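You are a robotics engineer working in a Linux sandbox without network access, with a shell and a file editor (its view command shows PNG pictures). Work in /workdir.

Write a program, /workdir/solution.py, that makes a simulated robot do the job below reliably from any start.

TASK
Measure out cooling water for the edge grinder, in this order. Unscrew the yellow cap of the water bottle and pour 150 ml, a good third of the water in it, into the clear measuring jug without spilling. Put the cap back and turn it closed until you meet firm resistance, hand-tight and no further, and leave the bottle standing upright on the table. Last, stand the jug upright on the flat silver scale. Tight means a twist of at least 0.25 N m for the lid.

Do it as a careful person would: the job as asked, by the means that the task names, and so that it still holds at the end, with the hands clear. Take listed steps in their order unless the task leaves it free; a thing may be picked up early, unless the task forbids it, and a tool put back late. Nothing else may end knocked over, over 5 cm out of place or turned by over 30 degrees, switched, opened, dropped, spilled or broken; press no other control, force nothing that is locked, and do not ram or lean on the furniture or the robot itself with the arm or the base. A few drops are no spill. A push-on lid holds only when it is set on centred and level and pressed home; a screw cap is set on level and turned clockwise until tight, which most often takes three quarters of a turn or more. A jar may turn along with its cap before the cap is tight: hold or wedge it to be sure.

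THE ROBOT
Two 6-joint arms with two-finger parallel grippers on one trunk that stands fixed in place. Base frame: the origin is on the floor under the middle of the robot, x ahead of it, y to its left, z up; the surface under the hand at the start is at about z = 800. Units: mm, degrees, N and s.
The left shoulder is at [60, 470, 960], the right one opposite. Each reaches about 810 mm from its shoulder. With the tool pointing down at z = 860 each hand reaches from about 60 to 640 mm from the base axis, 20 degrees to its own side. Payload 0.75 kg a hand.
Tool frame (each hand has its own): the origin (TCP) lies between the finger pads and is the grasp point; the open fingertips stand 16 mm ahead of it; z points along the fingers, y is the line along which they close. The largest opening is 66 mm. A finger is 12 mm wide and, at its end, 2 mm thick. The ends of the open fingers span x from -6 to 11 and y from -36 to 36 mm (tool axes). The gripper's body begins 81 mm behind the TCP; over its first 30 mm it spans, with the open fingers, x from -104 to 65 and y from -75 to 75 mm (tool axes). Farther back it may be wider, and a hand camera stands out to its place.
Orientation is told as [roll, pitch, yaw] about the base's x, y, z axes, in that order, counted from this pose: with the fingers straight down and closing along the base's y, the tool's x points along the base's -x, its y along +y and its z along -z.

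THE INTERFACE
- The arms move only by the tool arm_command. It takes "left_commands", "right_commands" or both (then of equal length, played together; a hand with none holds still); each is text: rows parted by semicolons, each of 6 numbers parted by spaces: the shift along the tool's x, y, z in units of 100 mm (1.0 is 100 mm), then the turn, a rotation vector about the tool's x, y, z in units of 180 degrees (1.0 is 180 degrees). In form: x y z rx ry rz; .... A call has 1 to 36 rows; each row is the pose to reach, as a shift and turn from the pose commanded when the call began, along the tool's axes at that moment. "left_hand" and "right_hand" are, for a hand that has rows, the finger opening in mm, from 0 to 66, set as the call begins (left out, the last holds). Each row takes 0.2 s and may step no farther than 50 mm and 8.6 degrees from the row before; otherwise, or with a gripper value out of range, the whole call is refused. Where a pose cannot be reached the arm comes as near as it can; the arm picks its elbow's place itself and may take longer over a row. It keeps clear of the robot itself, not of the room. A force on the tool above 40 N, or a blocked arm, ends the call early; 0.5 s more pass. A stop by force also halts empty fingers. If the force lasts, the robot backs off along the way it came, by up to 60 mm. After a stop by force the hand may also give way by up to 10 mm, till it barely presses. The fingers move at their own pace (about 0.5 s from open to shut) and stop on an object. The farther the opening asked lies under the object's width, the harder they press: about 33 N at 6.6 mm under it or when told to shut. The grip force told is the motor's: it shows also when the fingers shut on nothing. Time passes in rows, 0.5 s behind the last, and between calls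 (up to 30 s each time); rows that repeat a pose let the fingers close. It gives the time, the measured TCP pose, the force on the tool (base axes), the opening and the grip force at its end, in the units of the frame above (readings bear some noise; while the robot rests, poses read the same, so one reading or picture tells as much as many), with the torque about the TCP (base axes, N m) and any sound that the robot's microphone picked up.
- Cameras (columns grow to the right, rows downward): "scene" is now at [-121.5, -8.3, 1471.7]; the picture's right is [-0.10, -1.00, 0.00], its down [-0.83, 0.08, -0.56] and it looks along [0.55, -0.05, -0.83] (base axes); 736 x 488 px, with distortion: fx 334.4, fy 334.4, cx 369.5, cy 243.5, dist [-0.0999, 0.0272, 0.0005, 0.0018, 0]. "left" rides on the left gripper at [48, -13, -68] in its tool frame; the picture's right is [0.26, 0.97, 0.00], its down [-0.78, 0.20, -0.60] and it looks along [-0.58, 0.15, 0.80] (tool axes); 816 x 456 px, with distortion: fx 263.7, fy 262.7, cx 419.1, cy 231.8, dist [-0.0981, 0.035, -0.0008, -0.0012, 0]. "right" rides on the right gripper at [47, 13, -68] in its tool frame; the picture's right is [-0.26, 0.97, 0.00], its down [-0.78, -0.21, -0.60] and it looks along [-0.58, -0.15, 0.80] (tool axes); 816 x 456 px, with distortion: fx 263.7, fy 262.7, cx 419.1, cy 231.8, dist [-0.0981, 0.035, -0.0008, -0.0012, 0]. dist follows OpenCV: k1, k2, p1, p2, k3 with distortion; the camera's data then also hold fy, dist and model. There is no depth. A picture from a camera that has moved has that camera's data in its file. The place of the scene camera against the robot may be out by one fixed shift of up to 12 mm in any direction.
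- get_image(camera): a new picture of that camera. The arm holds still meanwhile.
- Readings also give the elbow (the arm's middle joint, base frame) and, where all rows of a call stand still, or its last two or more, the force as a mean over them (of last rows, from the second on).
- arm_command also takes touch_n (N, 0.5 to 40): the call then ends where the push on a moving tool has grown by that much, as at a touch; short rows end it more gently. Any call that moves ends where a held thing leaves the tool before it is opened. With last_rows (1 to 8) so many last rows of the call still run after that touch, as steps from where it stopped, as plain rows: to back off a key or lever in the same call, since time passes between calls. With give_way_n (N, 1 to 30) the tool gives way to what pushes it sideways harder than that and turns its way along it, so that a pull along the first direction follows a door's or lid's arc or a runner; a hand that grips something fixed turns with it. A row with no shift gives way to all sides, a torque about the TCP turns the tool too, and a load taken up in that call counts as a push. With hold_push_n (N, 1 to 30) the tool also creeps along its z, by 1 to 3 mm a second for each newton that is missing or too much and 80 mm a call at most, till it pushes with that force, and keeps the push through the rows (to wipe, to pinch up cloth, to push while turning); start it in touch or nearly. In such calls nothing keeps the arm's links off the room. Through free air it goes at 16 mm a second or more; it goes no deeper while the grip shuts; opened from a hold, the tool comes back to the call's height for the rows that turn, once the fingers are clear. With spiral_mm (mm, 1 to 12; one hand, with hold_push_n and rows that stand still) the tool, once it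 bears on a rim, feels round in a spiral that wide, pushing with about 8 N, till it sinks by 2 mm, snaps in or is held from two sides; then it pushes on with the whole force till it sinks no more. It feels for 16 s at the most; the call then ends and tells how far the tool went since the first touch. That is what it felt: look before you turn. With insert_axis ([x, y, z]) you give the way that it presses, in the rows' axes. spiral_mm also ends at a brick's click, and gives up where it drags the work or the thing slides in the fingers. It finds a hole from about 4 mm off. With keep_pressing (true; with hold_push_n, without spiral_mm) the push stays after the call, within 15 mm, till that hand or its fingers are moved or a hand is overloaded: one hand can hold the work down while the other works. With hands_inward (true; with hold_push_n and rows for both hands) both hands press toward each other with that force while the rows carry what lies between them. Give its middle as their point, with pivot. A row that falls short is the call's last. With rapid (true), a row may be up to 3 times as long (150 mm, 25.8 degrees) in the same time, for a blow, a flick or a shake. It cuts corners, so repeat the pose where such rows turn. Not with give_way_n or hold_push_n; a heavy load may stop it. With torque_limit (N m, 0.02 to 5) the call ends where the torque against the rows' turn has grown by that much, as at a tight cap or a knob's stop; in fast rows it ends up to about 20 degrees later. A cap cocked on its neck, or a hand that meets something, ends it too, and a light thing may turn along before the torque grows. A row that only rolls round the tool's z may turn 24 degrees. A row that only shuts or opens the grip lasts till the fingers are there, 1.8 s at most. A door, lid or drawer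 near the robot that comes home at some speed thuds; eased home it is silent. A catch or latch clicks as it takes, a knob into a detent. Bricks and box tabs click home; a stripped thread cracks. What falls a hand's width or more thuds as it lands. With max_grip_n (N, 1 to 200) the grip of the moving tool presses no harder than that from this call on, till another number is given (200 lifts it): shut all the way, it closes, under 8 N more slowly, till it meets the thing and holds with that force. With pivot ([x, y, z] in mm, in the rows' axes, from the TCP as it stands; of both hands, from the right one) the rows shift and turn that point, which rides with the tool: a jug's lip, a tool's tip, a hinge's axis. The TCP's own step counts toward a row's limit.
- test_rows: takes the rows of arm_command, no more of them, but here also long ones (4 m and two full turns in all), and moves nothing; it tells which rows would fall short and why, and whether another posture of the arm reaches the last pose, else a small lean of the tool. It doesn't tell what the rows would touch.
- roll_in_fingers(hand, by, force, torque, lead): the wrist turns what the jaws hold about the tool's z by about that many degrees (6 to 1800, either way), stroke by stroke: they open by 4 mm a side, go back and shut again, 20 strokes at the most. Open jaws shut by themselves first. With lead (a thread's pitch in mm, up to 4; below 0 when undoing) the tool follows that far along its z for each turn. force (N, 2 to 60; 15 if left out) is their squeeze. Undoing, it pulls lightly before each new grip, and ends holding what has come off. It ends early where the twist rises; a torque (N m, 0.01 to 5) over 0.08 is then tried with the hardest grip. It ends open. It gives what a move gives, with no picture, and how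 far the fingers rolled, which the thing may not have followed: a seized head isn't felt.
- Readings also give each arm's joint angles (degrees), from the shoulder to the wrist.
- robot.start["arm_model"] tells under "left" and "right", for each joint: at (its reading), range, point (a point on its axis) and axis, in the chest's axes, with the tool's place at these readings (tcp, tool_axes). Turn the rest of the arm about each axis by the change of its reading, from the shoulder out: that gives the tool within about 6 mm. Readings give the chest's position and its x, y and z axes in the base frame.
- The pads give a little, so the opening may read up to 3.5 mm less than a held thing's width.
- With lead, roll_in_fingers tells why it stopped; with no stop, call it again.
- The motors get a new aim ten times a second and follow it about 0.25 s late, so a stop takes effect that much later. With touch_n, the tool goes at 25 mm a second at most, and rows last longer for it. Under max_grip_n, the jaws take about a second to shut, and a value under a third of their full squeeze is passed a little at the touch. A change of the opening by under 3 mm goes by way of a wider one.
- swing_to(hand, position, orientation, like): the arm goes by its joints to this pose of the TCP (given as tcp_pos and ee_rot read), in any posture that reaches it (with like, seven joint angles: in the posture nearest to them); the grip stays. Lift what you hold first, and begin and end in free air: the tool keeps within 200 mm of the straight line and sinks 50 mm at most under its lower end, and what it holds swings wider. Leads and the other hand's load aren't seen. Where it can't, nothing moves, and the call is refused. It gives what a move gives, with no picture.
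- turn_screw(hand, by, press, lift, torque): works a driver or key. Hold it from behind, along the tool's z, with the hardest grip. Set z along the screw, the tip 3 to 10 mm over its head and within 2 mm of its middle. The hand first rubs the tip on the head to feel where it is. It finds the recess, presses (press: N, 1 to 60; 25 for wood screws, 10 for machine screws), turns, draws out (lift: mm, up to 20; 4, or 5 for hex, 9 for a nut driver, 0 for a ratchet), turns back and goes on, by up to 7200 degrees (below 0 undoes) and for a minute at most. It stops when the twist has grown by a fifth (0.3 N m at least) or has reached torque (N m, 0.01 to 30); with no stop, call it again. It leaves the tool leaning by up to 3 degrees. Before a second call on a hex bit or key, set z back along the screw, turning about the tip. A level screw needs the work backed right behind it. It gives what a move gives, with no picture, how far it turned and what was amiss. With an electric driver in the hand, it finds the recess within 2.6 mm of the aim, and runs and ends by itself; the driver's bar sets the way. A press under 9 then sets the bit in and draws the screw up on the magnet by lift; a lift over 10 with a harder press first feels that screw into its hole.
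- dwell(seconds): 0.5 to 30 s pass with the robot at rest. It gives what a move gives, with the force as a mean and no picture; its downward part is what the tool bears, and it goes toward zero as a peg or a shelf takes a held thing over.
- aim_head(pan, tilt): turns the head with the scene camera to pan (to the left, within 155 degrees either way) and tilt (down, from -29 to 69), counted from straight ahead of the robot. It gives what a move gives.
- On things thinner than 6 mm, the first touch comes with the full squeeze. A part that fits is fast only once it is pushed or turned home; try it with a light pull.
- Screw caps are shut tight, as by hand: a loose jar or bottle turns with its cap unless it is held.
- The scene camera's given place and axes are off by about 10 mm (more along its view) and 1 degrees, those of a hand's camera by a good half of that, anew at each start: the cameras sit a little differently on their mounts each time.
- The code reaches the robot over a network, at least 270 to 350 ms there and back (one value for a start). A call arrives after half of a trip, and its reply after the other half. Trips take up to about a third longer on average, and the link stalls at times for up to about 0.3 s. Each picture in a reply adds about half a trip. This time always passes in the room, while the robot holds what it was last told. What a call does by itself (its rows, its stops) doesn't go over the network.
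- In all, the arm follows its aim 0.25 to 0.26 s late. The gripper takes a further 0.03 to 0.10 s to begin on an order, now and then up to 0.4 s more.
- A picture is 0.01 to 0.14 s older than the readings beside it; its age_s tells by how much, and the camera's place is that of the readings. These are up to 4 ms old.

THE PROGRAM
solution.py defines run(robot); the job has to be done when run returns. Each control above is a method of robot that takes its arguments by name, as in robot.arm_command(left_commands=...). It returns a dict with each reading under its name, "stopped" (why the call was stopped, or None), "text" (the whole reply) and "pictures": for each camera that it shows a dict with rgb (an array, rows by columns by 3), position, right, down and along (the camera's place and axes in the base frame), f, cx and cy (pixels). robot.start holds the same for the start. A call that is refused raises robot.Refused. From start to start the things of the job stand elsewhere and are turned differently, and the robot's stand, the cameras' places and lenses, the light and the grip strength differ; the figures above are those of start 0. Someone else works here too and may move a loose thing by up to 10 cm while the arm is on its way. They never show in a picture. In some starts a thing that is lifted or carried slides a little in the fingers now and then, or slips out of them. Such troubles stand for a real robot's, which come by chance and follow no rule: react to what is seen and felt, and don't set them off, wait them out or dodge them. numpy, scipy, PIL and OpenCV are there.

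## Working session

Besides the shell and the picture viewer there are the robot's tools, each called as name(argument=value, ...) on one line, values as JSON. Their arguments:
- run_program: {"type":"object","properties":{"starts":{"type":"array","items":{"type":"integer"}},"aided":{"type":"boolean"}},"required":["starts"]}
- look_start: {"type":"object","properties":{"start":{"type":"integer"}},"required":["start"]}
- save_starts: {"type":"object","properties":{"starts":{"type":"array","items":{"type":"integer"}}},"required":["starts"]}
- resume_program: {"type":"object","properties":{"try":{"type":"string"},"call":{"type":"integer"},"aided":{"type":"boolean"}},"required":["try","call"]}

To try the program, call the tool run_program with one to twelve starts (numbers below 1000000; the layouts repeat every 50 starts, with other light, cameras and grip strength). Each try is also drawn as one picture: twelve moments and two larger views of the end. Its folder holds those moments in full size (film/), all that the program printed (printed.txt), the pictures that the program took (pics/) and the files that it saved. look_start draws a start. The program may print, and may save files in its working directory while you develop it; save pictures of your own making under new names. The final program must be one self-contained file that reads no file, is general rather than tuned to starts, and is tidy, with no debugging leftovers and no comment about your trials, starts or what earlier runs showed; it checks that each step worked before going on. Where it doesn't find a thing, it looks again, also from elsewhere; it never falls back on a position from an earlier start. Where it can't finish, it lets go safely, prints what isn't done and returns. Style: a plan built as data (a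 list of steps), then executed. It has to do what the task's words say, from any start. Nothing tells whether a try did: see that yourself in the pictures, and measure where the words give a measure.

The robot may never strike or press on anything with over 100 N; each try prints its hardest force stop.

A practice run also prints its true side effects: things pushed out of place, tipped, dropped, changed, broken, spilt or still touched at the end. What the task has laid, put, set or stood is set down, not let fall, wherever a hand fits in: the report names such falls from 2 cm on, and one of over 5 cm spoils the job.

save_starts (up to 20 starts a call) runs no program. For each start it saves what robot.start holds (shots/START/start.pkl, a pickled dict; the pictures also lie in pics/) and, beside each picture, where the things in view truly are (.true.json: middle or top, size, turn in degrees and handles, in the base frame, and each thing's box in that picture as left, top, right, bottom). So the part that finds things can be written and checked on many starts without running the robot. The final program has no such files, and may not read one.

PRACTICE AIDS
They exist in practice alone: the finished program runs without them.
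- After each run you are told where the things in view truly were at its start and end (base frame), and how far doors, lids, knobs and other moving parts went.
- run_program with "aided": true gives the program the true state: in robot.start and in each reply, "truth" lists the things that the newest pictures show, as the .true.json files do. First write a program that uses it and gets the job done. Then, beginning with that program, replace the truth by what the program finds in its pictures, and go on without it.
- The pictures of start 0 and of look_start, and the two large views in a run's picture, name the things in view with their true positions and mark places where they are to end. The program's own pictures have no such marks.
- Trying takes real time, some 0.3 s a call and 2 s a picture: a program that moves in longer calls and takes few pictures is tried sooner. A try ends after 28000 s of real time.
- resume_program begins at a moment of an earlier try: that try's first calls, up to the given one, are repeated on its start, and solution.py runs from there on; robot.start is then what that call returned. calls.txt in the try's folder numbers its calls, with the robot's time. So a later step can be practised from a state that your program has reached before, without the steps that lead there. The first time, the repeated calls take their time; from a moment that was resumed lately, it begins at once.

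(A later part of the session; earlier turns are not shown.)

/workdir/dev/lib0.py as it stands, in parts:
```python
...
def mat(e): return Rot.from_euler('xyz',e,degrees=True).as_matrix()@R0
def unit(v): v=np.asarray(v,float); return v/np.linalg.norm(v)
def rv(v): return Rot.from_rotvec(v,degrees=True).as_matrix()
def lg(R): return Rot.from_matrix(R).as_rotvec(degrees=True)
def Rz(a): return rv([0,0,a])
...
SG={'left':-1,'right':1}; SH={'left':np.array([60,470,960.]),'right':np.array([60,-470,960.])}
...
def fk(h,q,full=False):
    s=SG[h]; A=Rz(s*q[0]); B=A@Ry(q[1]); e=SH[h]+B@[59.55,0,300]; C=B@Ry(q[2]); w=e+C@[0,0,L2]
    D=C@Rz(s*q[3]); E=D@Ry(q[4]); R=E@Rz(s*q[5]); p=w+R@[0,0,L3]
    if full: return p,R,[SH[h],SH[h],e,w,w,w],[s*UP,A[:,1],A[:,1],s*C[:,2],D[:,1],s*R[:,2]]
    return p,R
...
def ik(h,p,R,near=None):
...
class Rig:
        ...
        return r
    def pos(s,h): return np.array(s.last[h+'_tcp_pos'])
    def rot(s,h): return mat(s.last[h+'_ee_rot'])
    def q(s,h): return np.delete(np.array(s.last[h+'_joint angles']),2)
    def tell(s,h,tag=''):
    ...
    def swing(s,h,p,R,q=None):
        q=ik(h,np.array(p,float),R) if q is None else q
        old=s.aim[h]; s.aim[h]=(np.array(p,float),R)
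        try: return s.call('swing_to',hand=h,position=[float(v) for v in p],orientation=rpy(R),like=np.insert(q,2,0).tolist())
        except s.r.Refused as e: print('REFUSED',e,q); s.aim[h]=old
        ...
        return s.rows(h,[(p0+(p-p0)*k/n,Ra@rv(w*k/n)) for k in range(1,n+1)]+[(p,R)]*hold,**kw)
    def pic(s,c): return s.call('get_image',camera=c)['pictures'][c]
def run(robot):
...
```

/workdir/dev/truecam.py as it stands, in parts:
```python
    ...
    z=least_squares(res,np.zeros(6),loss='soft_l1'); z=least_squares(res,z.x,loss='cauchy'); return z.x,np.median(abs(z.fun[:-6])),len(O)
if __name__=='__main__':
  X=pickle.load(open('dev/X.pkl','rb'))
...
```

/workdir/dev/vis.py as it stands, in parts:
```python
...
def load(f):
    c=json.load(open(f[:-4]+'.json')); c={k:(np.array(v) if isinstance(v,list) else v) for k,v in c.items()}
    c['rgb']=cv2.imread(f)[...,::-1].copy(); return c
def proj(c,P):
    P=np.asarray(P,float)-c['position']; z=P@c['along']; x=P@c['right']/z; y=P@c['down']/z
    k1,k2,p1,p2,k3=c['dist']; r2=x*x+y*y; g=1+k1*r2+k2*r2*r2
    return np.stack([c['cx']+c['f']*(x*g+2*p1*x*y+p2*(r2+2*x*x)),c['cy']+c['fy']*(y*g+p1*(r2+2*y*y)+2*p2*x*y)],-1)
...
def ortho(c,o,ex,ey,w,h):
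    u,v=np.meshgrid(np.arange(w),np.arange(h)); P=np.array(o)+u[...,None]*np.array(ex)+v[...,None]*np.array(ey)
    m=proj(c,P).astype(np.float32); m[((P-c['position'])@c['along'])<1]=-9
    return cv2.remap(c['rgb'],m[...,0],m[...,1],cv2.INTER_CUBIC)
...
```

View /workdir/dev/m.png

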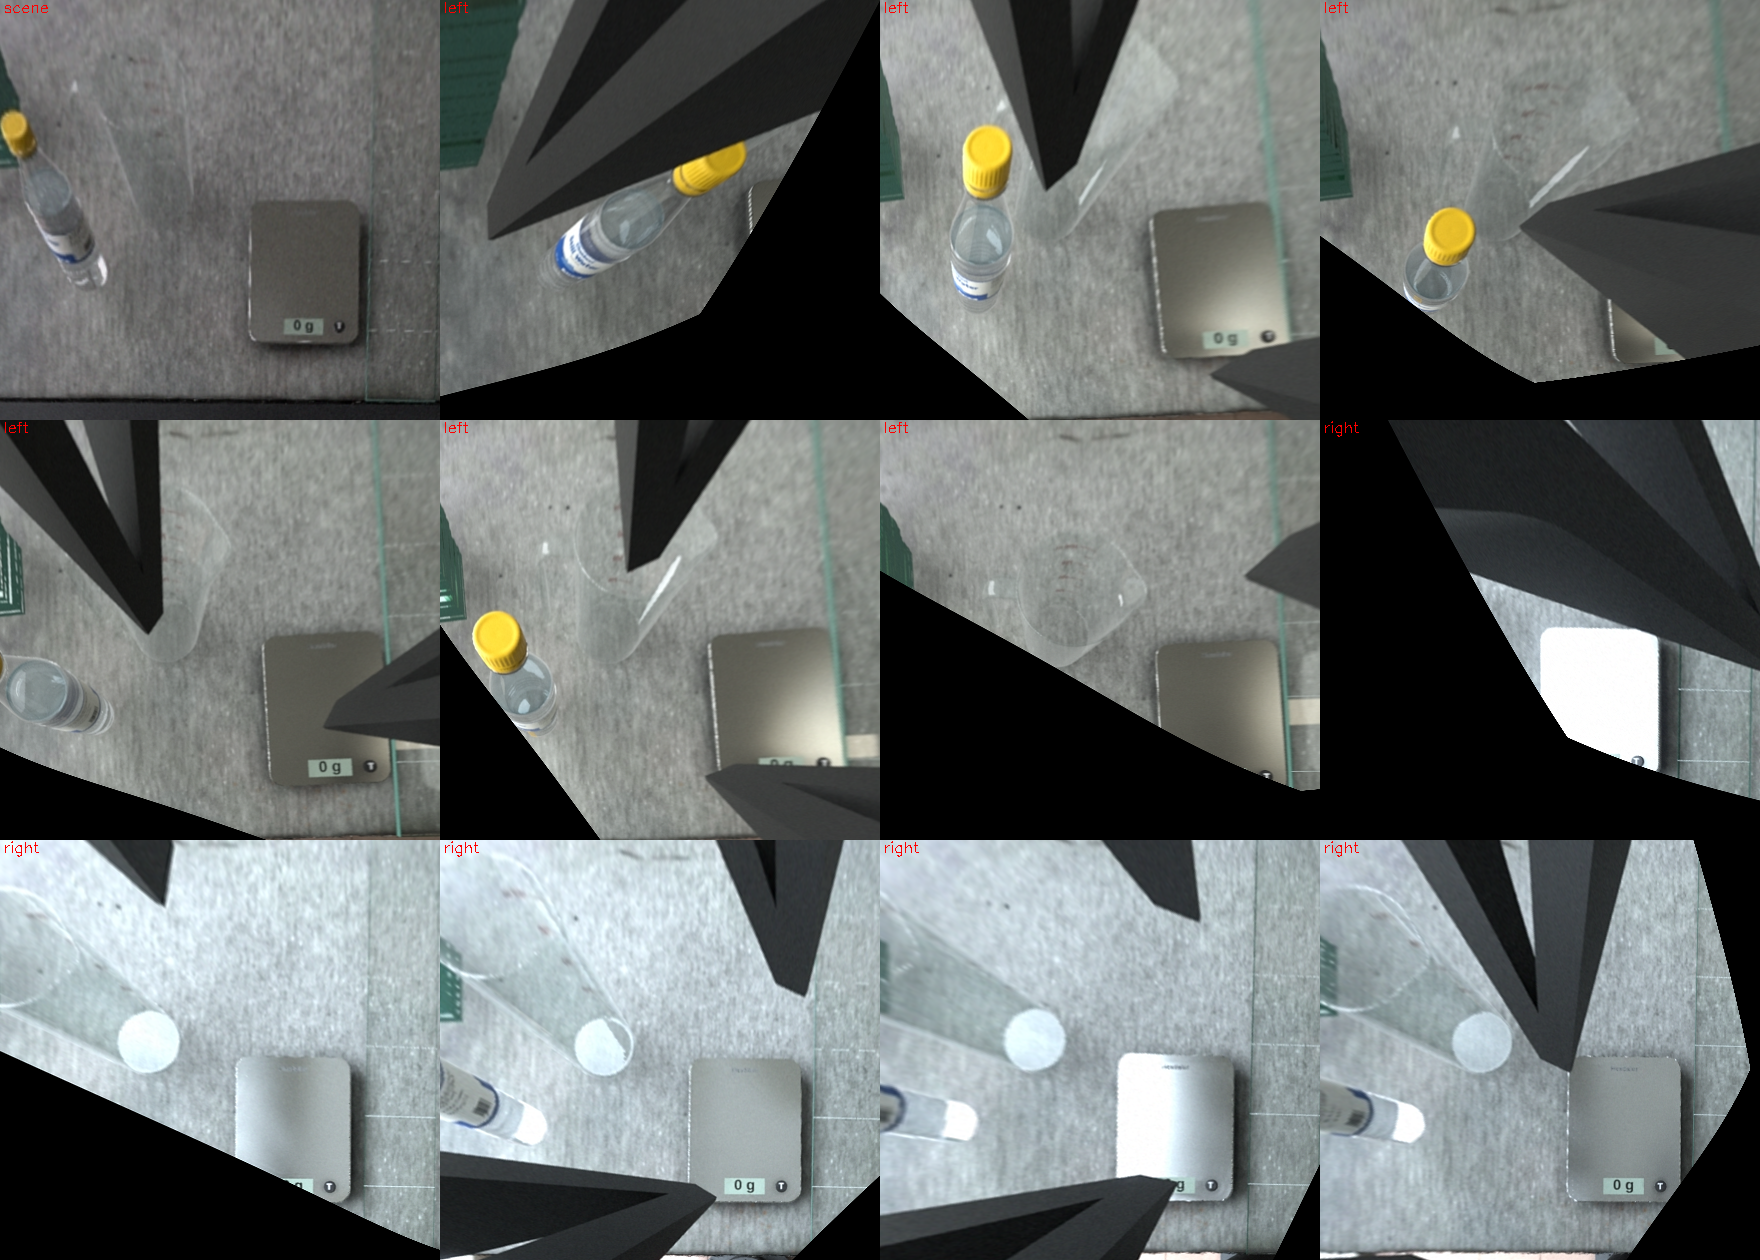

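```bash
cd /workdir; cat > dev/reg.py <<'E'
import sys; sys.path.insert(0,'dev')
from lib0 import *; from vis import *
from scipy.optimize import least_squares
from scipy.ndimage import map_coordinates as mc
from scipy.sparse import lil_matrix
def moved(c,x):
    c=dict(c); c['position']=c['position']+x[:3]; R=rv(x[3:6])
    for k in('right','down','along'): c[k]=R@c[k]
    return c
def nominal(c,h):
    s=SG[h]; return dict(c,position=np.array([47.7,12.5*s,-67.5]),right=np.array([-.256*s,.9667,0]),down=np.array([-.7757,-.2054*s,-.5968]),along=np.array([-.5769,-.1528*s,.8024]))
def placed(c,p,R): return dict(c,position=p+R@c['position'],right=R@c['right'],down=R@c['down'],along=R@c['along'])
def axes(c): return np.column_stack([c['right'],c['down'],c['along']])
def outline(w=33):
    P=[];T=[]
    for s in(-1,1):
        A=[9.85,(w+.2)*s,17.3];B=[0,w*s,16.9];Cc=[-16.5,(w+4.5)*s,-30];A2=[9.85,(w+1.2)*s,17.3];D=[15.2,(w+13.6)*s,-10]
        for a,b,n in[(D,A2,12),(A,B,8),(B,Cc,24)]:
            a=np.array(a);b=np.array(b);t=np.linspace(.12,.88,n)[:,None]; P.append(a+(b-a)*t); T.append(np.tile(unit(b-a)*s,(n,1)))
    return np.vstack(P),np.vstack(T)
S=lambda g,u:mc(g,[u[...,1],u[...,0]],order=1,mode='nearest')
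def mount(cs,h):
    P,T=outline(); c=nominal(cs[0],h); g=cv2.GaussianBlur(np.mean([np.minimum(k['rgb'].mean(2),130) for k in cs],0).astype(np.float32),(0,0),1)
    def pn(c): u=proj(c,P); t=proj(c,P+T*.1)-u; t/=np.linalg.norm(t,axis=1,keepdims=True); return u,np.stack([-t[:,1],t[:,0]],1)
    best=[]
    for dx in range(-12,13,2):
      for dy in range(-12,13,2):
        for dz in range(-12,13,4):
            x=np.array([dx,dy,dz,0,0,0.]); u,n=pn(moved(c,x)); best.append((np.clip(S(g,u+5*n)-S(g,u-5*n),-30,30).mean(),tuple(x)))
    x=np.array(max(best)[1])
    for rng in(10,5,3):
        u,n=pn(moved(c,x)); o=np.arange(-rng,rng+.01,.1); pr=u[:,None]+o[None,:,None]*n[:,None]
        t=u+o[(S(g,pr+.7*n[:,None])-S(g,pr-.7*n[:,None])).argmax(1)][:,None]*n
        x=least_squares(lambda x:np.r_[((proj(moved(c,x),P)-t)*n).sum(1)/.4,x/[8,8,8,.4,.4,.4]],x,loss='soft_l1').x
    return x
RES=2.; O=np.array([1000,600,800.]); W,H=560,400
def world(uv): return O+np.c_[-uv[:,1],-uv[:,0],0*uv[:,0]]*RES
def texture(c):
    im=ortho(c,O,[0,-RES/2,0],[-RES/2,0,0],W*2,H*2).astype(np.float32).mean(2); im=cv2.GaussianBlur(im,(0,0),1.2)[::2,::2]
    ok=cv2.erode(((im>62)&(im<250)).astype(np.uint8),np.ones((5,5),np.uint8)).astype(np.float32); L=np.log(im+5)
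    b=lambda a,s:cv2.GaussianBlur(a*ok,(0,0),s)/(cv2.GaussianBlur(ok,(0,0),s)+1e-3)
    d=L-b(L,3); return d/np.sqrt(b(d*d,4)+1e-5)*ok,ok
def match(A,B,reach,half=16,step=24,least=.3):
    out=[]
    for v in range(half+reach,H-half-reach,step):
        for u in range(half+reach,W-half-reach,step):
            s=np.s_[v-half:v+half+1,u-half:u+half+1]
            if A[1][s].mean()<.9 or B[1][s].mean()<.8: continue
            r=cv2.matchTemplate(B[0][v-half-reach:v+half+reach+1,u-half-reach:u+half+reach+1],A[0][s],cv2.TM_CCORR)/(2*half+1)**2
            _,m,_,(a,b)=cv2.minMaxLoc(r)
            if m<least or min(a,b)==0 or max(a,b)==2*reach: continue
            sub=lambda l,r_:.5*(l-r_)/(l-2*m+r_)
            out.append([u,v,u+a-reach+sub(r[b,a-1],r[b,a+1]),v+b-reach+sub(r[b-1,a],r[b+1,a]),m])
    return np.array(out).reshape(-1,5)
def ground(c,d): return c['position']+d*((800-c['position'][2])/d[:,2:])
def register(c,ref):
    best=None
    for yaw in(0,3.5,-3.5,7,-7):
        cc=moved(c,np.array([0,0,0,0,0,yaw])); m=match(texture(cc),ref,28,step=18,least=.2)
        if len(m)<6: continue
        Hm,k=cv2.findHomography(m[:,:2],m[:,2:4],cv2.RANSAC,1.5); k=k.ravel()>0
        if best is None or k.sum()>len(best[1]): best=(cc,m[k])
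        if k.sum()>30: break
    if best is None: return c,0,9
    c,m=best
    for it in range(3):
        if it: m=match(texture(c),ref,4,step=18)
        if len(m)<6: return c,0,9
        u=proj(c,world(m[:,:2])); P=world(m[:,2:4]); z=least_squares(lambda x:np.r_[(proj(moved(c,x),P)-u).ravel()/.3,x/[30,30,30,8,8,8]],np.zeros(6),loss='soft_l1' if it==0 else 'cauchy'); c=moved(c,z.x)
    return c,len(m),np.median(abs(z.fun))*.3
def bundle(C,ref0):
    T=[texture(c) for c in C]; ob=[]
    for i in range(len(C)):
        for j in range(i):
            m=match(T[i],T[j],3,step=32,least=.45)
            if len(m)>4: ob.append((i,j,world(m[:,:2])-C[i]['position'],world(m[:,2:4])-C[j]['position']))
    n=sum(len(o[2]) for o in ob)*2; sp=lil_matrix((n+6,6*len(C))); k=0
    for i,j,a,b in ob: sp[k:k+2*len(a),6*i:6*i+6]=1; sp[k:k+2*len(a),6*j:6*j+6]=1; k+=2*len(a)
    sp[k:,:6]=1
    def res(z):
        z=z.reshape(-1,6); R=rv(z[:,3:]); P=[c['position']+x[:3] for c,x in zip(C,z)]
        gr=lambda i,d:(lambda d:P[i][:2]+d[:,:2]*((800-P[i][2])/d[:,2:]))(d@R[i].T)
        return np.r_[np.concatenate([(gr(i,a)-gr(j,b)).ravel() for i,j,a,b in ob])/.3,z[0]*[1e4,1e4,1e4,0,0,1e4]]
    z=np.zeros(6*len(C)); from scipy.optimize._numdiff import approx_derivative
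    for it in range(8):
        r=res(z); J=approx_derivative(res,z,sparsity=sp.tocsr(),method='2-point',abs_step=1e-4); w=1/(1+r*r); w[-6:]=1
        A=(J.T@J.multiply(w[:,None])).toarray(); z=z-np.linalg.solve(A+1e-4*np.eye(len(z)),J.T@(w*r))
    print('bundle',n,np.median(abs(r))*.3,z[:6])
    return [moved(c,x) for c,x in zip(C,z.reshape(-1,6))]
if __name__=='__main__':
  for s in sys.argv[1:]:
    L=[e for e in pickle.load(open(f'runs/{s}/log.pkl','rb')) if e['name']=='get_image']
    pic=lambda e:e['r']['pictures'][e['kw']['camera']]
    sc=dict(pic(L[0]),rgb=np.mean([pic(e)['rgb'] for e in L[:3]],0).astype(np.float32)); ref=texture(sc)
    M={h:mount([pic(e) for e in L if e['kw']['camera']==h],h) for h in SG}; print(M); C=[sc]; E=[]
    for e in L[3:]:
        h=e['kw']['camera']; st=e['state']; c=placed(moved(nominal(pic(e),h),M[h]),np.array(st[h+'_tcp_pos']),mat(st[h+'_ee_rot']))
        c,n,r=register(c,ref); print('%s %d %.2f;'%(h[0],n,r),end=' ')
        if n>15: C.append(c); E.append(e)
    C=bundle(C,sc); C=bundle(C,sc); out=[]
    for c,e in zip(C[1:],E):
        h=e['kw']['camera']; st=e['state']; t=moved(nominal(c,h),M[h]); R=axes(c)@np.linalg.inv(axes(t)); p=c['position']-R@t['position']; q=np.delete(st[h+'_joint angles'],2)
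        out.append(dict(h=h,q=q,p=p,R=R,pr=np.array(st[h+'_tcp_pos']),Rr=mat(st[h+'_ee_rot']),qc=ik(h,*e['aim'][h],near=q)))
    pickle.dump((C,out,L[-1]['r']['truth']+L[0]['r']['truth']),open(f'dev/ba_{s}.pkl','wb'))
E
time python3 dev/reg.py 006_start19 006_start12 006_start4
cat > dev/t6.py <<'E'
from reg import *
C,out,T=pickle.load(open('dev/ba_006_start19.pkl','rb'))
for o in out: print(o['h'][0],o['q'].round(),o['p']-o['pr'],lg(o['R']@o['Rr'].T),ik(o['h'],o['p'],o['R'],o['q'])-o['q'])
E
python3 dev/t6.py
```

```text
{'left': array([-1. ,  3.6, 13.1, -0.3,  0.2,  0. ]), 'right': array([-3.6, -0.3,  7.7,  0.1, -0.4,  0.2])}
l 92 0.19; l 305 0.15; l 303 0.16; l 266 0.12; l 258 0.14; l 321 0.23; l 319 0.23; l 275 0.14; l 322 0.18; l 279 0.15; l 280 0.15; l 143 0.14; l 47 0.12; l 249 0.14; l 249 0.13; l 128 0.14; l 93 0.18; r 92 0.06; r 293 0.13; r 310 0.13; r 286 0.07; r 305 0.10; r 268 0.12; r 267 0.12; r 179 0.12; r 241 0.14; r 249 0.13; r 276 0.15; r 28 0.04; r 217 0.19; r 212 0.15; r 210 0.15; r 257 0.13; r 299 0.12; bundle 49650 0.16620880785987427 [ 0.  -0.  -0.   0.5  0.4  0. ]
bundle 50788 0.15312456336054936 [-0.  0. -0.  0.  0.  0.]
{'left': array([-2.9, -2.9,  0.9,  0.5,  0.1,  0.4]), 'right': array([ 8. , -0.1, -2. , -0.5, -0. ,  0.3])}
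l 92 0.21; l 172 0.19; l 171 0.18; l 294 0.17; l 273 0.14; l 139 0.18; l 147 0.18; l 256 0.16; l 325 0.16; l 255 0.19; l 240 0.19; l 166 0.16; l 131 0.12; l 230 0.13; l 229 0.14; l 191 0.15; l 87 0.10; r 88 0.12; r 223 0.15; r 221 0.15; r 212 0.21; r 216 0.20; r 278 0.15; r 273 0.16; r 231 0.13; r 238 0.18; r 303 0.12; r 301 0.13; r 186 0.12; r 147 0.10; r 167 0.15; r 164 0.16; r 159 0.11; r 273 0.17; bundle 43032 0.11343926169608665 [ 0.  -0.  -0.   0.4  0.8  0. ]
bundle 43904 0.10755046701012816 [ 0. -0. -0.  0.  0.  0.]
{'left': array([-6.2, -0.9, 10.8,  0.3, -0.5, -0.4]), 'right': array([ 5.8, -0.6, -0.1,  0.3,  0.4,  0. ])}
l 79 0.13; l 149 0.12; l 158 0.13; l 103 0.15; l 293 0.14; l 227 0.17; l 224 0.18; l 287 0.20; l 299 0.25; l 207 0.15; l 204 0.15; l 181 0.25; l 27 0.10; l 52 0.13; l 52 0.14; l 71 0.12; l 84 0.16; r 109 0.19; r 262 0.20; r 261 0.18; r 222 0.24; r 252 0.18; r 223 0.15; r 221 0.17; r 241 0.19; r 191 0.12; r 273 0.18; r 276 0.19; r 141 0.13; r 185 0.20; r 88 0.11; r 86 0.11; r 181 0.16; r 66 0.07; bundle 32542 0.1434008181585682 [ 0.   0.  -0.  -0.8  0.  -0. ]
bundle 32072 0.12351840542989123 [ 0.  0. -0. -0.  0. -0.]
l [ -2. -18.  91.   0. 109.  -2.] [11.6 15.2  1.7] [ 2.9  0.2 -3.1] [-1.   2.3 -2.4 -3.2 -0.1 -4.9]
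l [ 41. -13.  96.  11.  86. -13.] [11.9 12.6 -2.4] [ 2.2 -2.4 -3.8] [-1.8  0.3 -0.2 -2.2  0.6 -5.9]
l [ 41. -13.  96.  11.  86. -13.] [12.3 13.1 -2. ] [ 2.2 -2.5 -3.6] [-1.8  0.3 -0.2 -2.3  0.5 -5.6]
l [ 43.  -3.  87. -19.  84.  -8.] [11.9  9.6  4.7] [ 3.1 -1.7 -3.5] [-1.1  0.2 -0.4 -2.4 -0.8 -5. ]
l [ 46.  32.  38.  11. 113.  18.] [ 9.5  9.6 -1.7] [ 1.4 -2.  -2.8] [-0.5 -0.1  0.3 -2.9  0.1 -4.3]
l [ 47.   7.  75.  -1.  94. -21.] [11.2 11.2 -0.1] [ 2.3 -2.2 -3.7] [-0.9 -0.1  0.2 -2.8 -0.1 -4.9]
l [ 47.   6.  75.  -1.  94. -21.] [11.1 10.8  0.2] [ 2.3 -2.1 -3.5] [-0.9  0.   0.1 -2.7 -0.  -4.7]
l [52. -4. 78. 18. 90.  9.] [11.2 12.2 -3.4] [ 1.4 -3.  -2.9] [-1.4 -0.4  0.6 -2.   0.6 -5.1]
l [ 53.   8.  66.   1. 110.  -8.] [12.1 10.8 -0.6] [ 1.7 -2.  -3.1] [-0.9 -0.2  0.4 -3.1 -0.1 -4.9]
l [41. 20. 44. -6. 97. -5.] [10.6  8.9  2.2] [ 2.7 -2.3 -2.5] [-0.7  0.4 -0.8 -2.3 -0.2 -4.5]
l [41. 20. 44. -6. 97. -5.] [9.3 9.2 1.8] [ 2.8 -2.  -2.6] [-0.7  0.4 -0.8 -2.1  0.1 -4.4]
l [ 35. -22. 107.  -2.  63. 109.] [ 9.6 14.   0.1] [ 3.4 -2.8 -3.4] [-2.4 -0.2  0.5 -0.8 -0.8 -6.9]
l [ 43.  11.  68. -18. 110. 162.] [10.3 11.9  4.3] [ 2.6 -1.4 -3.3] [-0.7 -0.4  0.4 -3.6 -0.8 -4.6]
l [ 50.   4.  73.  -6.  76. -69.] [8.  9.9 0.9] [ 3.  -2.9 -3. ] [-0.8 -0.5  0.6 -2.  -0.3 -4.7]
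l [ 50.   4.  73.  -6.  76. -69.] [8.1 9.9 0.8] [ 3.  -2.9 -3. ] [-0.8 -0.5  0.6 -2.  -0.3 -4.7]
l [ 67.  22.  55. -14. 112. 150.] [ 8.5 12.1  2.9] [ 1.3 -2.5 -2.9] [-0.3 -2.4  3.7 -3.3 -1.9 -3.4]
l [ 42.  10.  72.   1. 110.  79.] [11.7 13.1 -0.1] [ 1.6 -1.8 -3.5] [-1.  -0.2  0.2 -3.5 -0.3 -5. ]
r [ -3. -19.  91.   0. 109.  -2.] [ 2.8 14.4  0.1] [-1.5  0.6 -0.3] [ 4.5  0.8 -0.6 -1.5  0.4  4.4]
r [ 30. -23.  99.  18.  75.  43.] [ 5.1 12.5 -2. ] [-1.2 -0.5 -0. ] [ 2.9  2.  -1.6 -2.7 -1.1  2.6]
r [ 30. -23.  99.  18.  74.  43.] [ 5.2 11.4 -2. ] [-1.5 -0.4  0. ] [ 2.8  2.2 -1.8 -2.8 -0.6  2.4]
r [ 66.  14.  67. -15. 105.   3.] [ 7.2 15.1  1.9] [-1.1 -0.9 -0.1] [ 0.6  4.4 -6.5 -1.5  2.7 -0.4]
r [ 36. -17.  97.   0.  84. -42.] [ 3.9 13.1  0.1] [-1.4 -0.5 -0.1] [ 2.6  2.4 -2.3 -2.   0.4  2.5]
r [ 64.  20.  47. -11. 115. -25.] [ 5.9 14.4  1.4] [-1.  -0.8 -0.4] [ 0.7  5.9 -9.8 -1.7  4.4 -0.4]
r [ 64.  20.  47. -11. 115. -25.] [ 5.8 14.5  1.2] [-1.  -0.7 -0.4] [ 0.6  5.9 -9.7 -1.7  4.3 -0.4]
r [ 45.  13.  65.  20.  98. -21.] [ 6.3 13.2 -0.8] [-1.1 -0.6  0.1] [ 1.1  3.5 -5.3 -1.2  1.7  1.5]
r [ 30. -15.  98.  18.  86.  38.] [ 5.5 11.3 -2.3] [-1.5 -0.3  0.1] [ 2.3  2.3 -2.  -1.8 -0.5  2.1]
r [50. 10. 71.  1. 89. 28.] [ 7.7 12.7  0.5] [-1.4 -0.8  0.2] [ 1.   3.6 -5.2 -1.7  2.   0.5]
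r [50. 10. 71.  1. 89. 27.] [ 6.9 12.8  0.3] [-1.2 -0.7 -0. ] [ 1.   3.6 -5.1 -1.5  2.   0.9]
r [ 54.   8.  72.  13. 118. -97.] [ 5.9 13.4  0.7] [-1.  -0.6  0.3] [ 0.9  3.4 -4.8 -0.6  1.7  1. ]
r [ 29.  20.  50.  13. 114.  37.] [ 6.2 11.9 -1. ] [-1.3 -0.3 -0.2] [ 1.5  3.7 -5.9 -1.   2.3  1.8]
r [43. -3. 90. 19. 86. 69.] [ 6.9 11.3 -1.9] [-1.1 -0.7  0.1] [ 1.3  2.6 -3.  -1.4  0.3  1.3]
r [43. -3. 90. 19. 86. 69.] [ 7.5 11.2 -1.7] [-1.2 -0.6  0.3] [ 1.2  2.9 -3.3 -1.4  0.6  1.1]
r [ 36.  23.  51.  -1. 107. -13.] [ 5.3 13.2  0.5] [-1.4 -0.4 -0.1] [ 1.5  4.3 -7.1 -1.4  3.3  1.2]
r [ 30. -11.  88.   5.  94. -52.] [ 3.2 12.9 -0.2] [-1.4 -0.2  0. ] [ 2.7  2.1 -2.2 -1.7  0.4  2.5]/workdir/dev/vis.py:15: RuntimeWarning: overflow encountered in cast
  m=proj(c,P).astype(np.float32); m[((P-c['position'])@c['along'])<1]=-9

real	3m13.978s
user	3m5.878s
sys	0m7.811s
```

```bash
cd /workdir
cat > dev/t6.py <<'E'
from reg import *
np.set_printoptions(precision=2)
for s in (19,12,4):
  C,out,T=pickle.load(open(f'dev/ba_006_start{s}.pkl','rb'))
  for name,sig in [('joint',[3]*6+[1e-3]*12),('joint+toolpos',[3]*6+[5]*3+[1e-3]*9),('+toolrot',[3]*6+[5]*3+[2]*3+[1e-3]*6),('+base',[3]*6+[5]*3+[2]*3+[10]*3+[1]*3)]:
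    def res(z):
        r=[]
        for o in out:
            x=z[4:22] if o['h']=='left' else z[22:]; p0,R0_=fk(o['h'],o['q']); p,R=fk(o['h'],o['q']+x[:6]); p=p+R@x[6:9]+o['pr']-p0; R=R@rv(x[9:12]); B=rv(x[15:18]); p=SH[o['h']]+B@(p-SH[o['h']])+x[12:15]; R=B@R
            c=np.array([400,0,800]); pt=c+Rz(z[2])@(o['p']-c)*(1+z[3]/100)+[z[0],z[1],0]
            r.append(np.r_[pt-p,lg(Rz(z[2])@o['R']@R.T)*4])
        return np.r_[np.ravel(r),z/([15,15,1,2]+sig*2)]
    z=least_squares(res,np.zeros(40),loss='soft_l1'); e=z.fun[:-40].reshape(-1,6)/[1,1,1,4,4,4]
    print(s,name,'rms',e.std(0),'scene',z.x[:4]); 
    if name in('joint','+base'): print('   L',z.x[4:22][np.array(sig)>.1],'\n   R',z.x[22:][np.array(sig)>.1])
E
python3 dev/t6.py
```

```text
19 joint rms [1.12 1.06 0.67 0.16 0.16 0.13] scene [ -8.37 -12.19   0.49   0.22]
   L [ 1.48  0.2  -0.37 -3.06  0.17 -1.99] 
   R [ 0.69  0.11 -0.31 -1.34  0.6   0.03]
19 joint+toolpos rms [0.7  0.46 0.56 0.14 0.15 0.12] scene [ -6.92 -12.34   0.49   0.48]
19 +toolrot rms [0.69 0.45 0.56 0.11 0.11 0.12] scene [ -6.66 -12.37   0.46   0.52]
19 +base rms [0.34 0.31 0.38 0.1  0.1  0.13] scene [ -5.63 -10.58   0.4    0.08]
   L [ 1.03 -0.33  0.25 -3.05 -0.24 -1.69 -1.47  0.32 -1.05  0.25  0.05  0.69  1.56 -0.27  0.11  0.27  0.14 -0.1 ] 
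   R [ 0.25 -0.28  0.23 -1.36  0.4  -0.21 -1.46  0.58 -2.32  0.01 -0.05 -0.09  0.8   4.52 -1.42 -0.06  0.15  0.03]
12 joint rms [0.98 0.95 0.39 0.15 0.13 0.11] scene [ -0.57 -17.    -0.64  -1.  ]
   L [-0.14  0.09 -0.41  3.85 -2.34  6.33] 
   R [ 0.29 -0.13  0.39 -3.33  1.48  2.08]
12 joint+toolpos rms [0.44 0.47 0.32 0.12 0.13 0.1 ] scene [  1.31 -17.15  -0.63  -0.77]
12 +toolrot rms [0.44 0.46 0.32 0.07 0.09 0.09] scene [  1.09 -17.21  -0.62  -0.77]
12 +base rms [0.34 0.44 0.32 0.07 0.08 0.09] scene [  0.75 -12.41  -0.32  -0.65]
   L [-0.46  0.24 -0.33  3.71 -2.55  4.89 -1.08  0.42 -1.91  0.11  0.14 -1.38 -3.29  3.28  0.11 -0.12 -0.01  0.04] 
   R [ 0.33  0.04  0.32 -3.13  1.4   1.34 -1.08  0.61 -1.55 -0.06 -0.13  0.57  2.91  1.14  0.71 -0.2  -0.14  0.03]
4 joint rms [1.1  1.01 0.55 0.17 0.15 0.1 ] scene [ 0.78  6.09  0.06 -0.57]
   L [-0.58 -0.03 -0.15  1.86  0.74 -1.31] 
   R [-0.71 -0.45  0.68  2.28 -0.48 -3.32]
4 joint+toolpos rms [0.46 0.41 0.41 0.17 0.14 0.11] scene [ 1.98  6.57  0.09 -0.4 ]
4 +toolrot rms [0.46 0.4  0.39 0.1  0.12 0.12] scene [ 2.15  6.61  0.1  -0.38]
4 +base rms [0.3  0.33 0.33 0.09 0.12 0.11] scene [ 1.75  4.95 -0.01 -0.24]
   L [-0.4  -0.06 -0.15  1.56  0.63 -0.91 -1.09  0.33 -2.05  0.22 -0.09  0.39  0.14  0.08 -0.37 -0.04  0.19  0.04] 
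   R [-0.71 -0.14  0.6   2.34 -0.57 -2.4  -1.6   0.54 -1.71  0.1   0.13 -0.92 -0.91 -2.22 -0.49  0.11 -0.2  -0.07]
```

```bash
cd /workdir
cat > dev/t7.py <<'E'
from reg import *
rows=[]
for s,off in ((19,(-7,-12)),(12,(1,-15))):
    C,out,T=pickle.load(open(f'dev/ba_006_start{s}.pkl','rb')); T={t['name']:t for t in T}; j=T['measuring jug']; ctr=np.array(j['centre'])-[off[0],off[1],0]; R=Rz(j['yaw']); ex,ey=R[:,0],R[:,1]
    ims=[]
    def stack(o,a,b,sel):
        acc=np.zeros((2,400,520)); n=1e-3
        for c in C:
            if not sel(c): continue
            im=ortho(c,o,a,b,520,400).astype(np.float32); ok=cv2.erode(((im.min(2)>62)&(im.max(2)<250)).astype(np.uint8),np.ones((15,15),np.uint8)); L=np.log(np.maximum(im,0)+4); g=L[...,1]-.6*L[...,0]-.4*L[...,2]; l=L.mean(2)
            if ok.mean()<.3: continue
            acc+=np.array([np.clip(l-cv2.GaussianBlur(l,(0,0),5),-.15,.15),np.clip(g-np.median(g[ok>0]),-.04,.04)])*ok; n=n+ok
        acc/=n; return [np.clip(128+acc[0]*1500,0,255),np.clip(110+acc[1]*4000,0,255)]
    for z in (945,802):
        o=np.array([ctr[0],ctr[1],z])-ex*104+ey*80; ims.append(stack(o,ex*.4,-ey*.4,lambda c:True)[0])
    o=np.array([ctr[0],ctr[1],952])-ex*104; ims.append(stack(o,ex*.4,-UP*.4,lambda c:abs(unit(c['position']-ctr)@ey)>.35)[1])
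    for im in ims:
        for x in range(10,520,50): im[::8,x]=255
        for y in range(0,400,50): im[y,::8]=255
    rows.append(np.hstack(ims))
cv2.imwrite('dev/m.png',np.vstack(rows).astype(np.uint8))
c=load('runs/003_start9/pics/037_right.png'); a=c['rgb'][0:260,250:470][::-1,::-1]
c=load('runs/003_start9/pics/018_left.png'); b=c['rgb'][0:260,0:320][::-1,::-1]
c=load('runs/002_start0/pics/008_left.png'); d=c['rgb'][0:260,470:690]
cv2.imwrite('dev/m1.png',cv2.resize(np.clip((np.hstack([a,b,d]).astype(float)-90)*1.7,0,255).astype(np.uint8),None,fx=2.2,fy=2.2,interpolation=cv2.INTER_CUBIC)[...,::-1])
E
python3 dev/t7.py 2>/dev/null
```

```text
(no output)
```

View /workdir/dev/m.png

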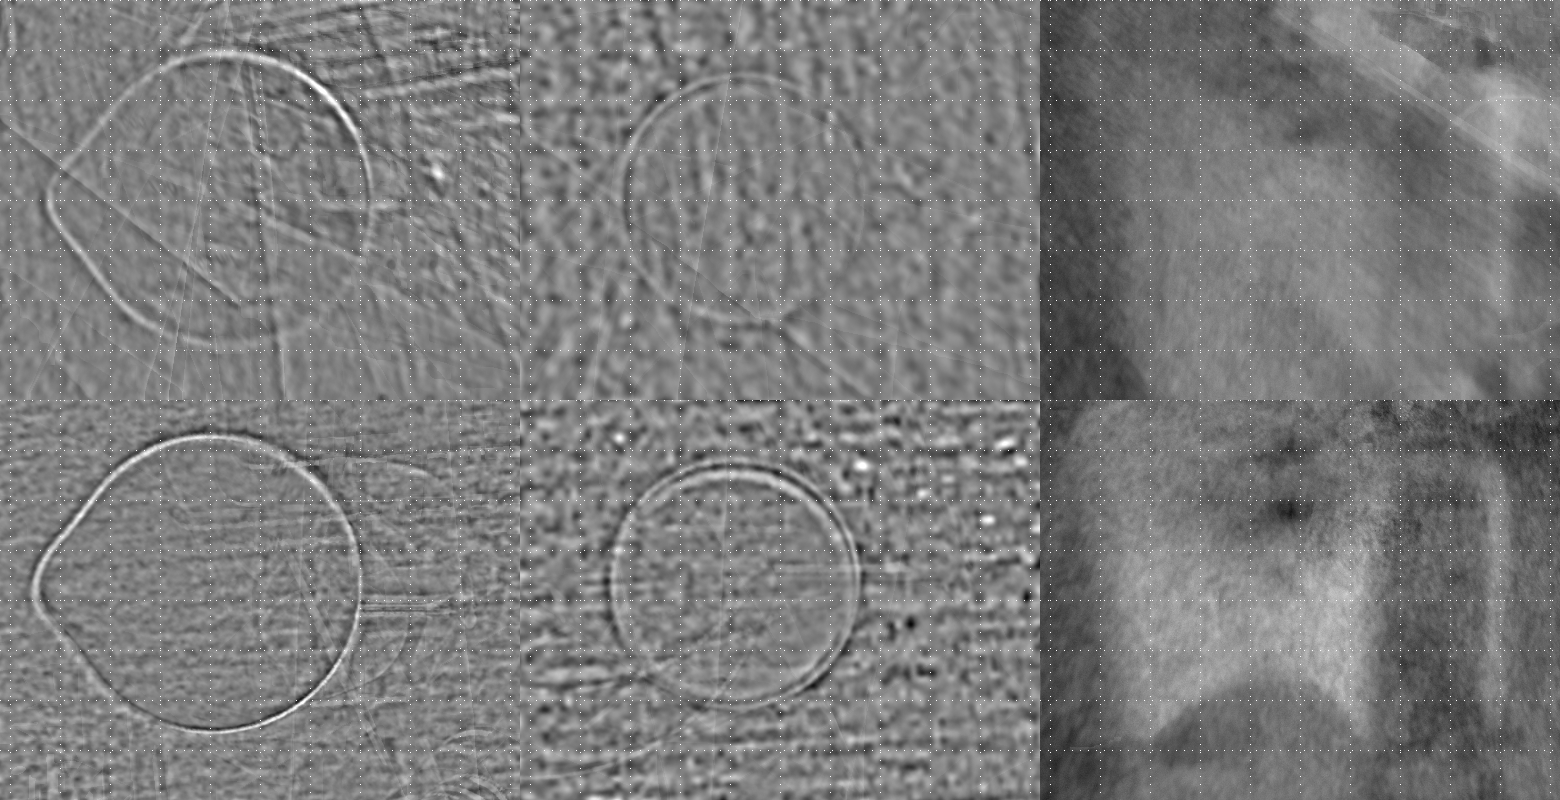

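View /workdir/dev/m1.png

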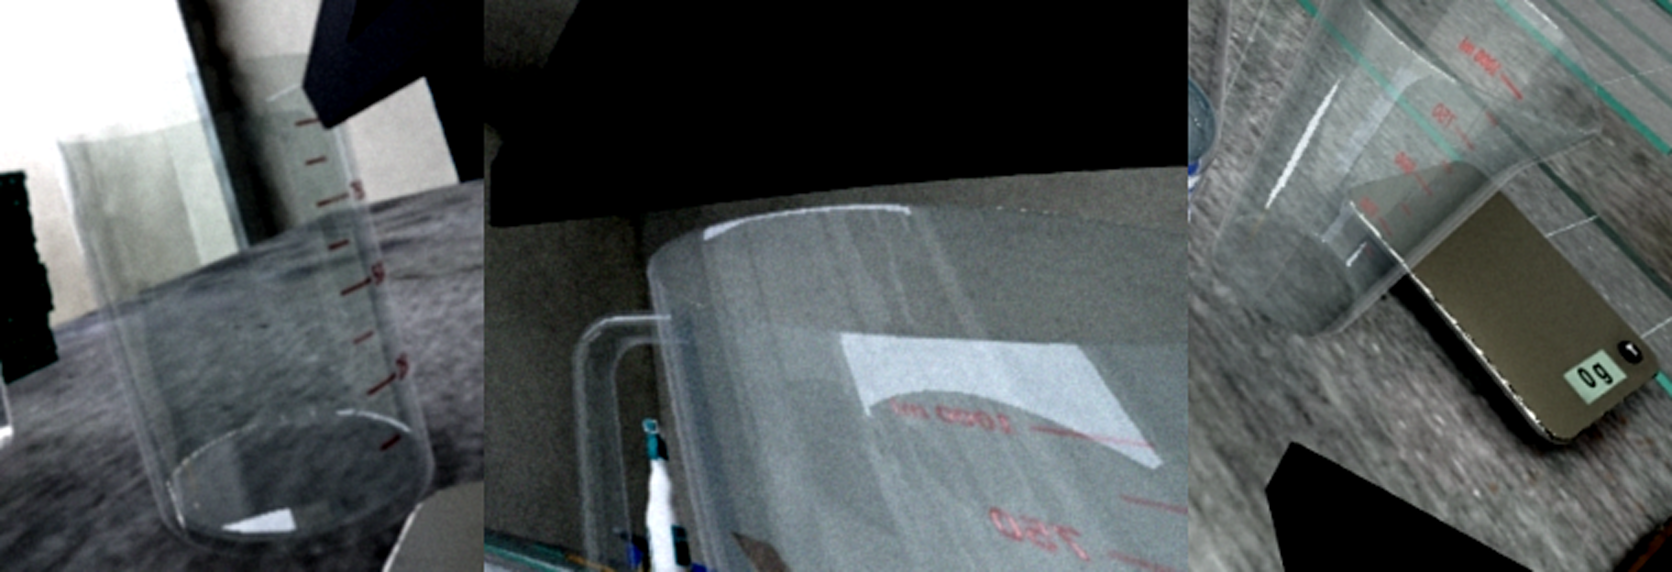

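```bash
cd /workdir
cat > dev/t8.py <<'E'
from reg import *
from scipy.signal import fftconvolve
def rim(a): 
    d=np.abs((a+np.pi)%(2*np.pi)-np.pi); return 59+12*np.clip(1-(np.pi-d)/np.radians(45),0,1)**2*1.0
C,out,T=pickle.load(open(f'dev/ba_006_start12.pkl','rb')); T={t['name']:t for t in T}; j=T['measuring jug']; R=Rz(j['yaw'])
ctr=np.array([j['centre'][0]-1,j['centre'][1]+15,945])+R@[-19,6.5,0]
A=np.radians(np.arange(0,360,5)); rr=np.arange(50,80,.2)
for z in(943,944,945,946):
  acc=0
  for c in C:
    l=np.log(c['rgb'].mean(2)+4).astype(np.float32); hp=np.clip(l-cv2.GaussianBlur(l,(0,0),2),-.15,.15)*(cv2.erode(l,np.ones((7,7)))>4.1)
    for da in(-.03,0,.03):
      P=ctr*[1,1,0]+[0,0,z]+(rr[None,:,None]*np.stack([np.cos(A+da),np.sin(A+da),0*A],-1)[:,None])@R.T; acc=acc+S(hp,proj(c,P))
  print(z,acc.max(1).mean())
  if z==945: print(rr[acc.argmax(1)])
RS=1.5
K=[]
g=np.arange(-54,55)*RS; X,Y=np.meshgrid(g,g,indexing='ij')
for yaw in range(0,360,10):
    d=np.hypot(X,Y)-rim(np.arctan2(Y,X)-np.radians(yaw)); K.append(np.exp(-d*d/2/1.2**2).astype(np.float32))
for s,off in ((19,(-7,-12)),(12,(1,-15)),(4,(2,6))):
    C,out,T=pickle.load(open(f'dev/ba_006_start{s}.pkl','rb')); T={t['name']:t for t in T}; j=T['measuring jug']; ax=np.array(j['centre'])-[off[0],off[1],0]-Rz(j['yaw'])[:,0]*15.5
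    Ms=[]
    for c in C:
        im=ortho(c,[200,-300,945],[0,RS/2,0],[RS/2,0,0],1000,800).astype(np.float32).mean(2); im=cv2.GaussianBlur(im,(0,0),1.)[::2,::2]
        ok=cv2.erode(((im>62)&(im<250)).astype(np.uint8),np.ones((7,7),np.uint8)).astype(np.float32); L=np.log(im+5)
        b=lambda a,s:cv2.GaussianBlur(a*ok,(0,0),s)/(cv2.GaussianBlur(ok,(0,0),s)+1e-3)
        d=L-b(L,2); Ms.append((np.clip(d/np.sqrt(b(d*d,8)+1e-5),-3,3)*ok,ok))
    def score(idx):
        M=sum(Ms[i][0] for i in idx); N=sum(Ms[i][1] for i in idx)
        Z=np.array([cv2.filter2D(M,-1,k,borderType=0) for k in K])/np.sqrt(cv2.filter2D(N,-1,K[0],borderType=0).clip(0)+100); Zm=Z.max(0)
        xx,yy=np.meshgrid(200+np.arange(400)*RS,-300+np.arange(500)*RS,indexing='ij'); near=np.hypot(xx-ax[0],yy-ax[1])
        k=np.unravel_index((Z*(near<12)).argmax(),Z.shape)
        return '%.1f/%.1f y%d'%(Zm[near<12].max(),Zm[near>25].max(),(k[0]*10-j['yaw']+180)%360-180),cv2.filter2D(N,-1,K[0])[k[1:]]/K[0].sum()
    print(s,'scene',score([0])[0]); o=[]
    for i in range(1,len(C)):
        sc,vis=score([i]); d=C[i]['position']-[ax[0],ax[1],945]
        if vis>.6: o.append('%s d%d e%d %s'%(out[i-1]['h'][0],np.linalg.norm(d),np.degrees(np.arcsin(unit(d)[2])),sc))
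    print(' | '.join(o)); print(score([0,2,4,6,8,19,21,23,25]))
E
time python3 dev/t8.py 2>/dev/null
```

```text
943 1.4666574
944 1.7363294
945 2.3619077
[59.2 59.  57.8 58.8 58.6 58.2 58.2 57.6 57.8 57.6 57.4 57.6 57.6 57.2 57.4 59.  59.  58.8 59.  59.  59.  59.  59.2 58.8 58.8 59.  59.  58.8 58.8 59.  59.6 60.4 61.8 64.  67.  69.2 71.  71.2 70.2
 54.  64.4 62.8 61.8 61.2 61.6 61.2 61.8 61.4 61.  62.  75.2 63.  59.4 59.4 59.4 59.4 59.2 59.2 59.2 59.2 59.2 59.2 59.2 59.2 59.2 59.2 59.2 59.6 59.4 59.2 59.4 59.4]
946 2.9950879
19 scene 16.2/13.8 y-2
l d320 e41 13.7/16.4 y-2 | l d303 e41 12.4/16.2 y-2 | l d303 e41 12.1/15.8 y-2 | l d297 e60 14.5/14.1 y-82 | l d297 e60 14.3/14.2 y-82 | l d339 e34 13.8/12.5 y138 | r d549 e29 15.7/13.2 y-2 | r d549 e29 19.7/14.3 y-2 | r d452 e26 14.9/16.1 y138 | r d571 e23 18.9/16.4 y-2 | r d463 e34 21.2/12.8 y-2 | r d463 e34 20.3/12.6 y-2 | r d434 e29 20.7/13.1 y-2 | r d529 e25 11.4/11.0 y98 | r d580 e24 17.8/16.1 y-2
('46.4/28.7 y-2', np.float32(7.07707))
12 scene 16.7/12.7 y4
l d497 e34 8.1/10.7 y24 | l d294 e51 13.9/11.0 y4 | l d282 e59 12.6/9.7 y4 | l d282 e59 12.7/12.3 y4 | l d347 e49 16.8/12.5 y4 | l d245 e60 13.2/10.8 y174 | l d245 e60 13.0/11.7 y174 | l d264 e63 13.9/10.0 y134 | l d276 e58 14.2/11.2 y4 | l d309 e51 14.4/9.3 y4 | l d309 e51 14.2/9.3 y4 | l d288 e66 13.3/9.7 y124 | r d431 e29 21.6/14.5 y-6 | r d421 e32 19.4/11.3 y4 | r d342 e38 16.6/12.3 y-6 | r d446 e34 15.9/15.3 y4 | r d446 e34 16.9/15.2 y4 | r d402 e37 23.0/14.8 y-6 | r d440 e30 19.3/12.4 y4
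('36.0/20.2 y4', np.float32(5.3929224))
4 scene 11.9/14.4 y6
l d319 e50 9.9/10.9 y-84 | l d319 e50 10.7/11.2 y-84 | l d395 e38 9.4/13.3 y6 | l d254 e49 10.2/13.1 y-94 | l d254 e49 10.0/13.6 y-94 | l d374 e33 12.4/12.5 y-4 | l d321 e46 15.2/12.4 y-4 | l d310 e57 13.1/10.6 y-4 | r d354 e38 18.6/11.2 y-4 | r d483 e30 17.6/12.4 y146 | r d422 e31 14.4/13.8 y6 | r d422 e31 15.1/13.1 y136 | r d490 e25 14.6/13.8 y-4 | r d490 e25 13.8/13.9 y-4
('36.7/20.3 y-4', np.float32(6.569279))
real	0m48.242s
user	0m47.246s
sys	0m1.400s
```

```bash
cd /workdir; cat > dev/t8.py <<'E'
from reg import *
def rim(a): 
    d=np.pi-np.abs((a+np.pi)%(2*np.pi)-np.pi); return 59.2+12*np.exp(-(d/np.radians(19))**2)
RS=1.5
K=[]
g=np.arange(-54,55)*RS; X,Y=np.meshgrid(g,g,indexing='ij')
for yaw in range(0,360,15):
    d=np.hypot(X,Y)-rim(np.arctan2(Y,X)-np.radians(yaw)); K.append(np.exp(-d*d/2/1.**2).astype(np.float32))
xx,yy=np.meshgrid(200+np.arange(400)*RS,-300+np.arange(500)*RS,indexing='ij')
for s,off in ((19,(-7,-12)),(12,(1,-15)),(4,(2,6))):
    C,out,T=pickle.load(open(f'dev/ba_006_start{s}.pkl','rb')); T={t['name']:t for t in T}; j=T['measuring jug']; ax=np.array(j['centre'])-[off[0],off[1],0]-Rz(j['yaw'])[:,0]*15.5
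    Ms=[]
    for c in C:
        im3=ortho(c,[200,-300,945.5],[0,RS/2,0],[RS/2,0,0],1000,800).astype(np.float32).clip(0); im3=cv2.GaussianBlur(im3,(0,0),.8)[::2,::2]; im=im3.mean(2)
        ok=cv2.erode(((im>62)&(im3.max(2)<250)).astype(np.uint8),np.ones((7,7),np.uint8)).astype(np.float32); L=np.log(im+5)
        b=lambda a,s:cv2.GaussianBlur(a*ok,(0,0),s)/(cv2.GaussianBlur(ok,(0,0),s)+1e-3)
        def nz(d,s):
            for k in range(2): d=np.clip(d/(1.25*b(abs(d),s)+1e-5),-3,3)
            return d*ok
        l=np.log(im3+4); ch=b(l[...,1]-.6*l[...,0]-.4*l[...,2],2); gx,gy=np.gradient(ch); vx,vy=c['position'][0]-xx,c['position'][1]-yy; gv=((gx*vx+gy*vy)/np.hypot(vx,vy)).astype(np.float32)
        Ms.append((nz(L-b(L,1.5),10),nz(gv-b(gv,8),14),ok))
    def score(idx,w):
        M=sum(Ms[i][0]*w[0]+Ms[i][1]*w[1] for i in idx); N=sum(Ms[i][2] for i in idx); n=cv2.filter2D(N,-1,K[0],borderType=0).clip(0)
        Z=np.array([cv2.filter2D(M,-1,k,borderType=0) for k in K])/np.sqrt(n+100); Z/=Z[:,n>200].std(); Zm=Z.max(0)
        near=np.hypot(xx-ax[0],yy-ax[1])
        k=np.unravel_index((Z*(near<12)).argmax(),Z.shape)
        return (Zm[near<12].max(),Zm[near>25].max(),(k[0]*15-j['yaw']+180)%360-180),n[k[1:]]/K[0].sum()
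    for w in[(1,0),(0,1),(1,.6)]:
        r={i:score([i],w) for i in range(1,len(C),2)}; m=lambda h:np.mean([np.r_[v[0][:2],abs(v[0][2])<16] for i,v in r.items() if v[1]>.6 and out[i-1]['h']==h],0)
        print(s,w,'scene',np.array(score([0],w)[0]),'left',m('left'),'right',m('right'),'all',np.array(score([0,2,4,6,8,19,21,23,25],w)[0]))
E
time python3 dev/t8.py 2>/dev/null
```

```text
19 (1, 0) scene [  8.2   7.5 143. ] left [5.6 7.5 0. ] right [10.8  8.   0.5] all [ 7.6  5.8 -7. ]
19 (0, 1) scene [   4.6    4.7 -142. ] left [6.  5.3 0.5] right [5.6 5.9 0. ] all [10.6  6.9  8. ]
19 (1, 0.6) scene [  8.5   7.2 173. ] left [7.2 7.6 1. ] right [11.   7.3  1. ] all [10.4  5.8 -7. ]
12 (1, 0) scene [9.6 7.6 4. ] left [9.8 8.  0.8] right [10.7  7.6  1. ] all [13.2  7.   4. ]
12 (0, 1) scene [6.7 5.1 4. ] left [6.9 5.1 1. ] right [5.4 4.9 1. ] all [14.1  4.9  4. ]
12 (1, 0.6) scene [11.4  7.4  4. ] left [10.8  7.2  1. ] right [11.1  6.7  1. ] all [17.3  6.9  4. ]
4 (1, 0) scene [5.3 7.3 6. ] left [6.3 7.9 0. ] right [9.7 7.5 0.7] all [10.8  6.7 -9. ]
4 (0, 1) scene [ 3.1  6.  21. ] left [5.8 5.5 0.5] right [3.6 5.1 0.3] all [10.5  5.7  6. ]
4 (1, 0.6) scene [  5.8   6.7 171. ] left [8.  7.3 0.8] right [9.1 7.  0.7] all [13.9  7.   6. ]
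real	0m48.551s
user	0m47.402s
sys	0m1.900s
```

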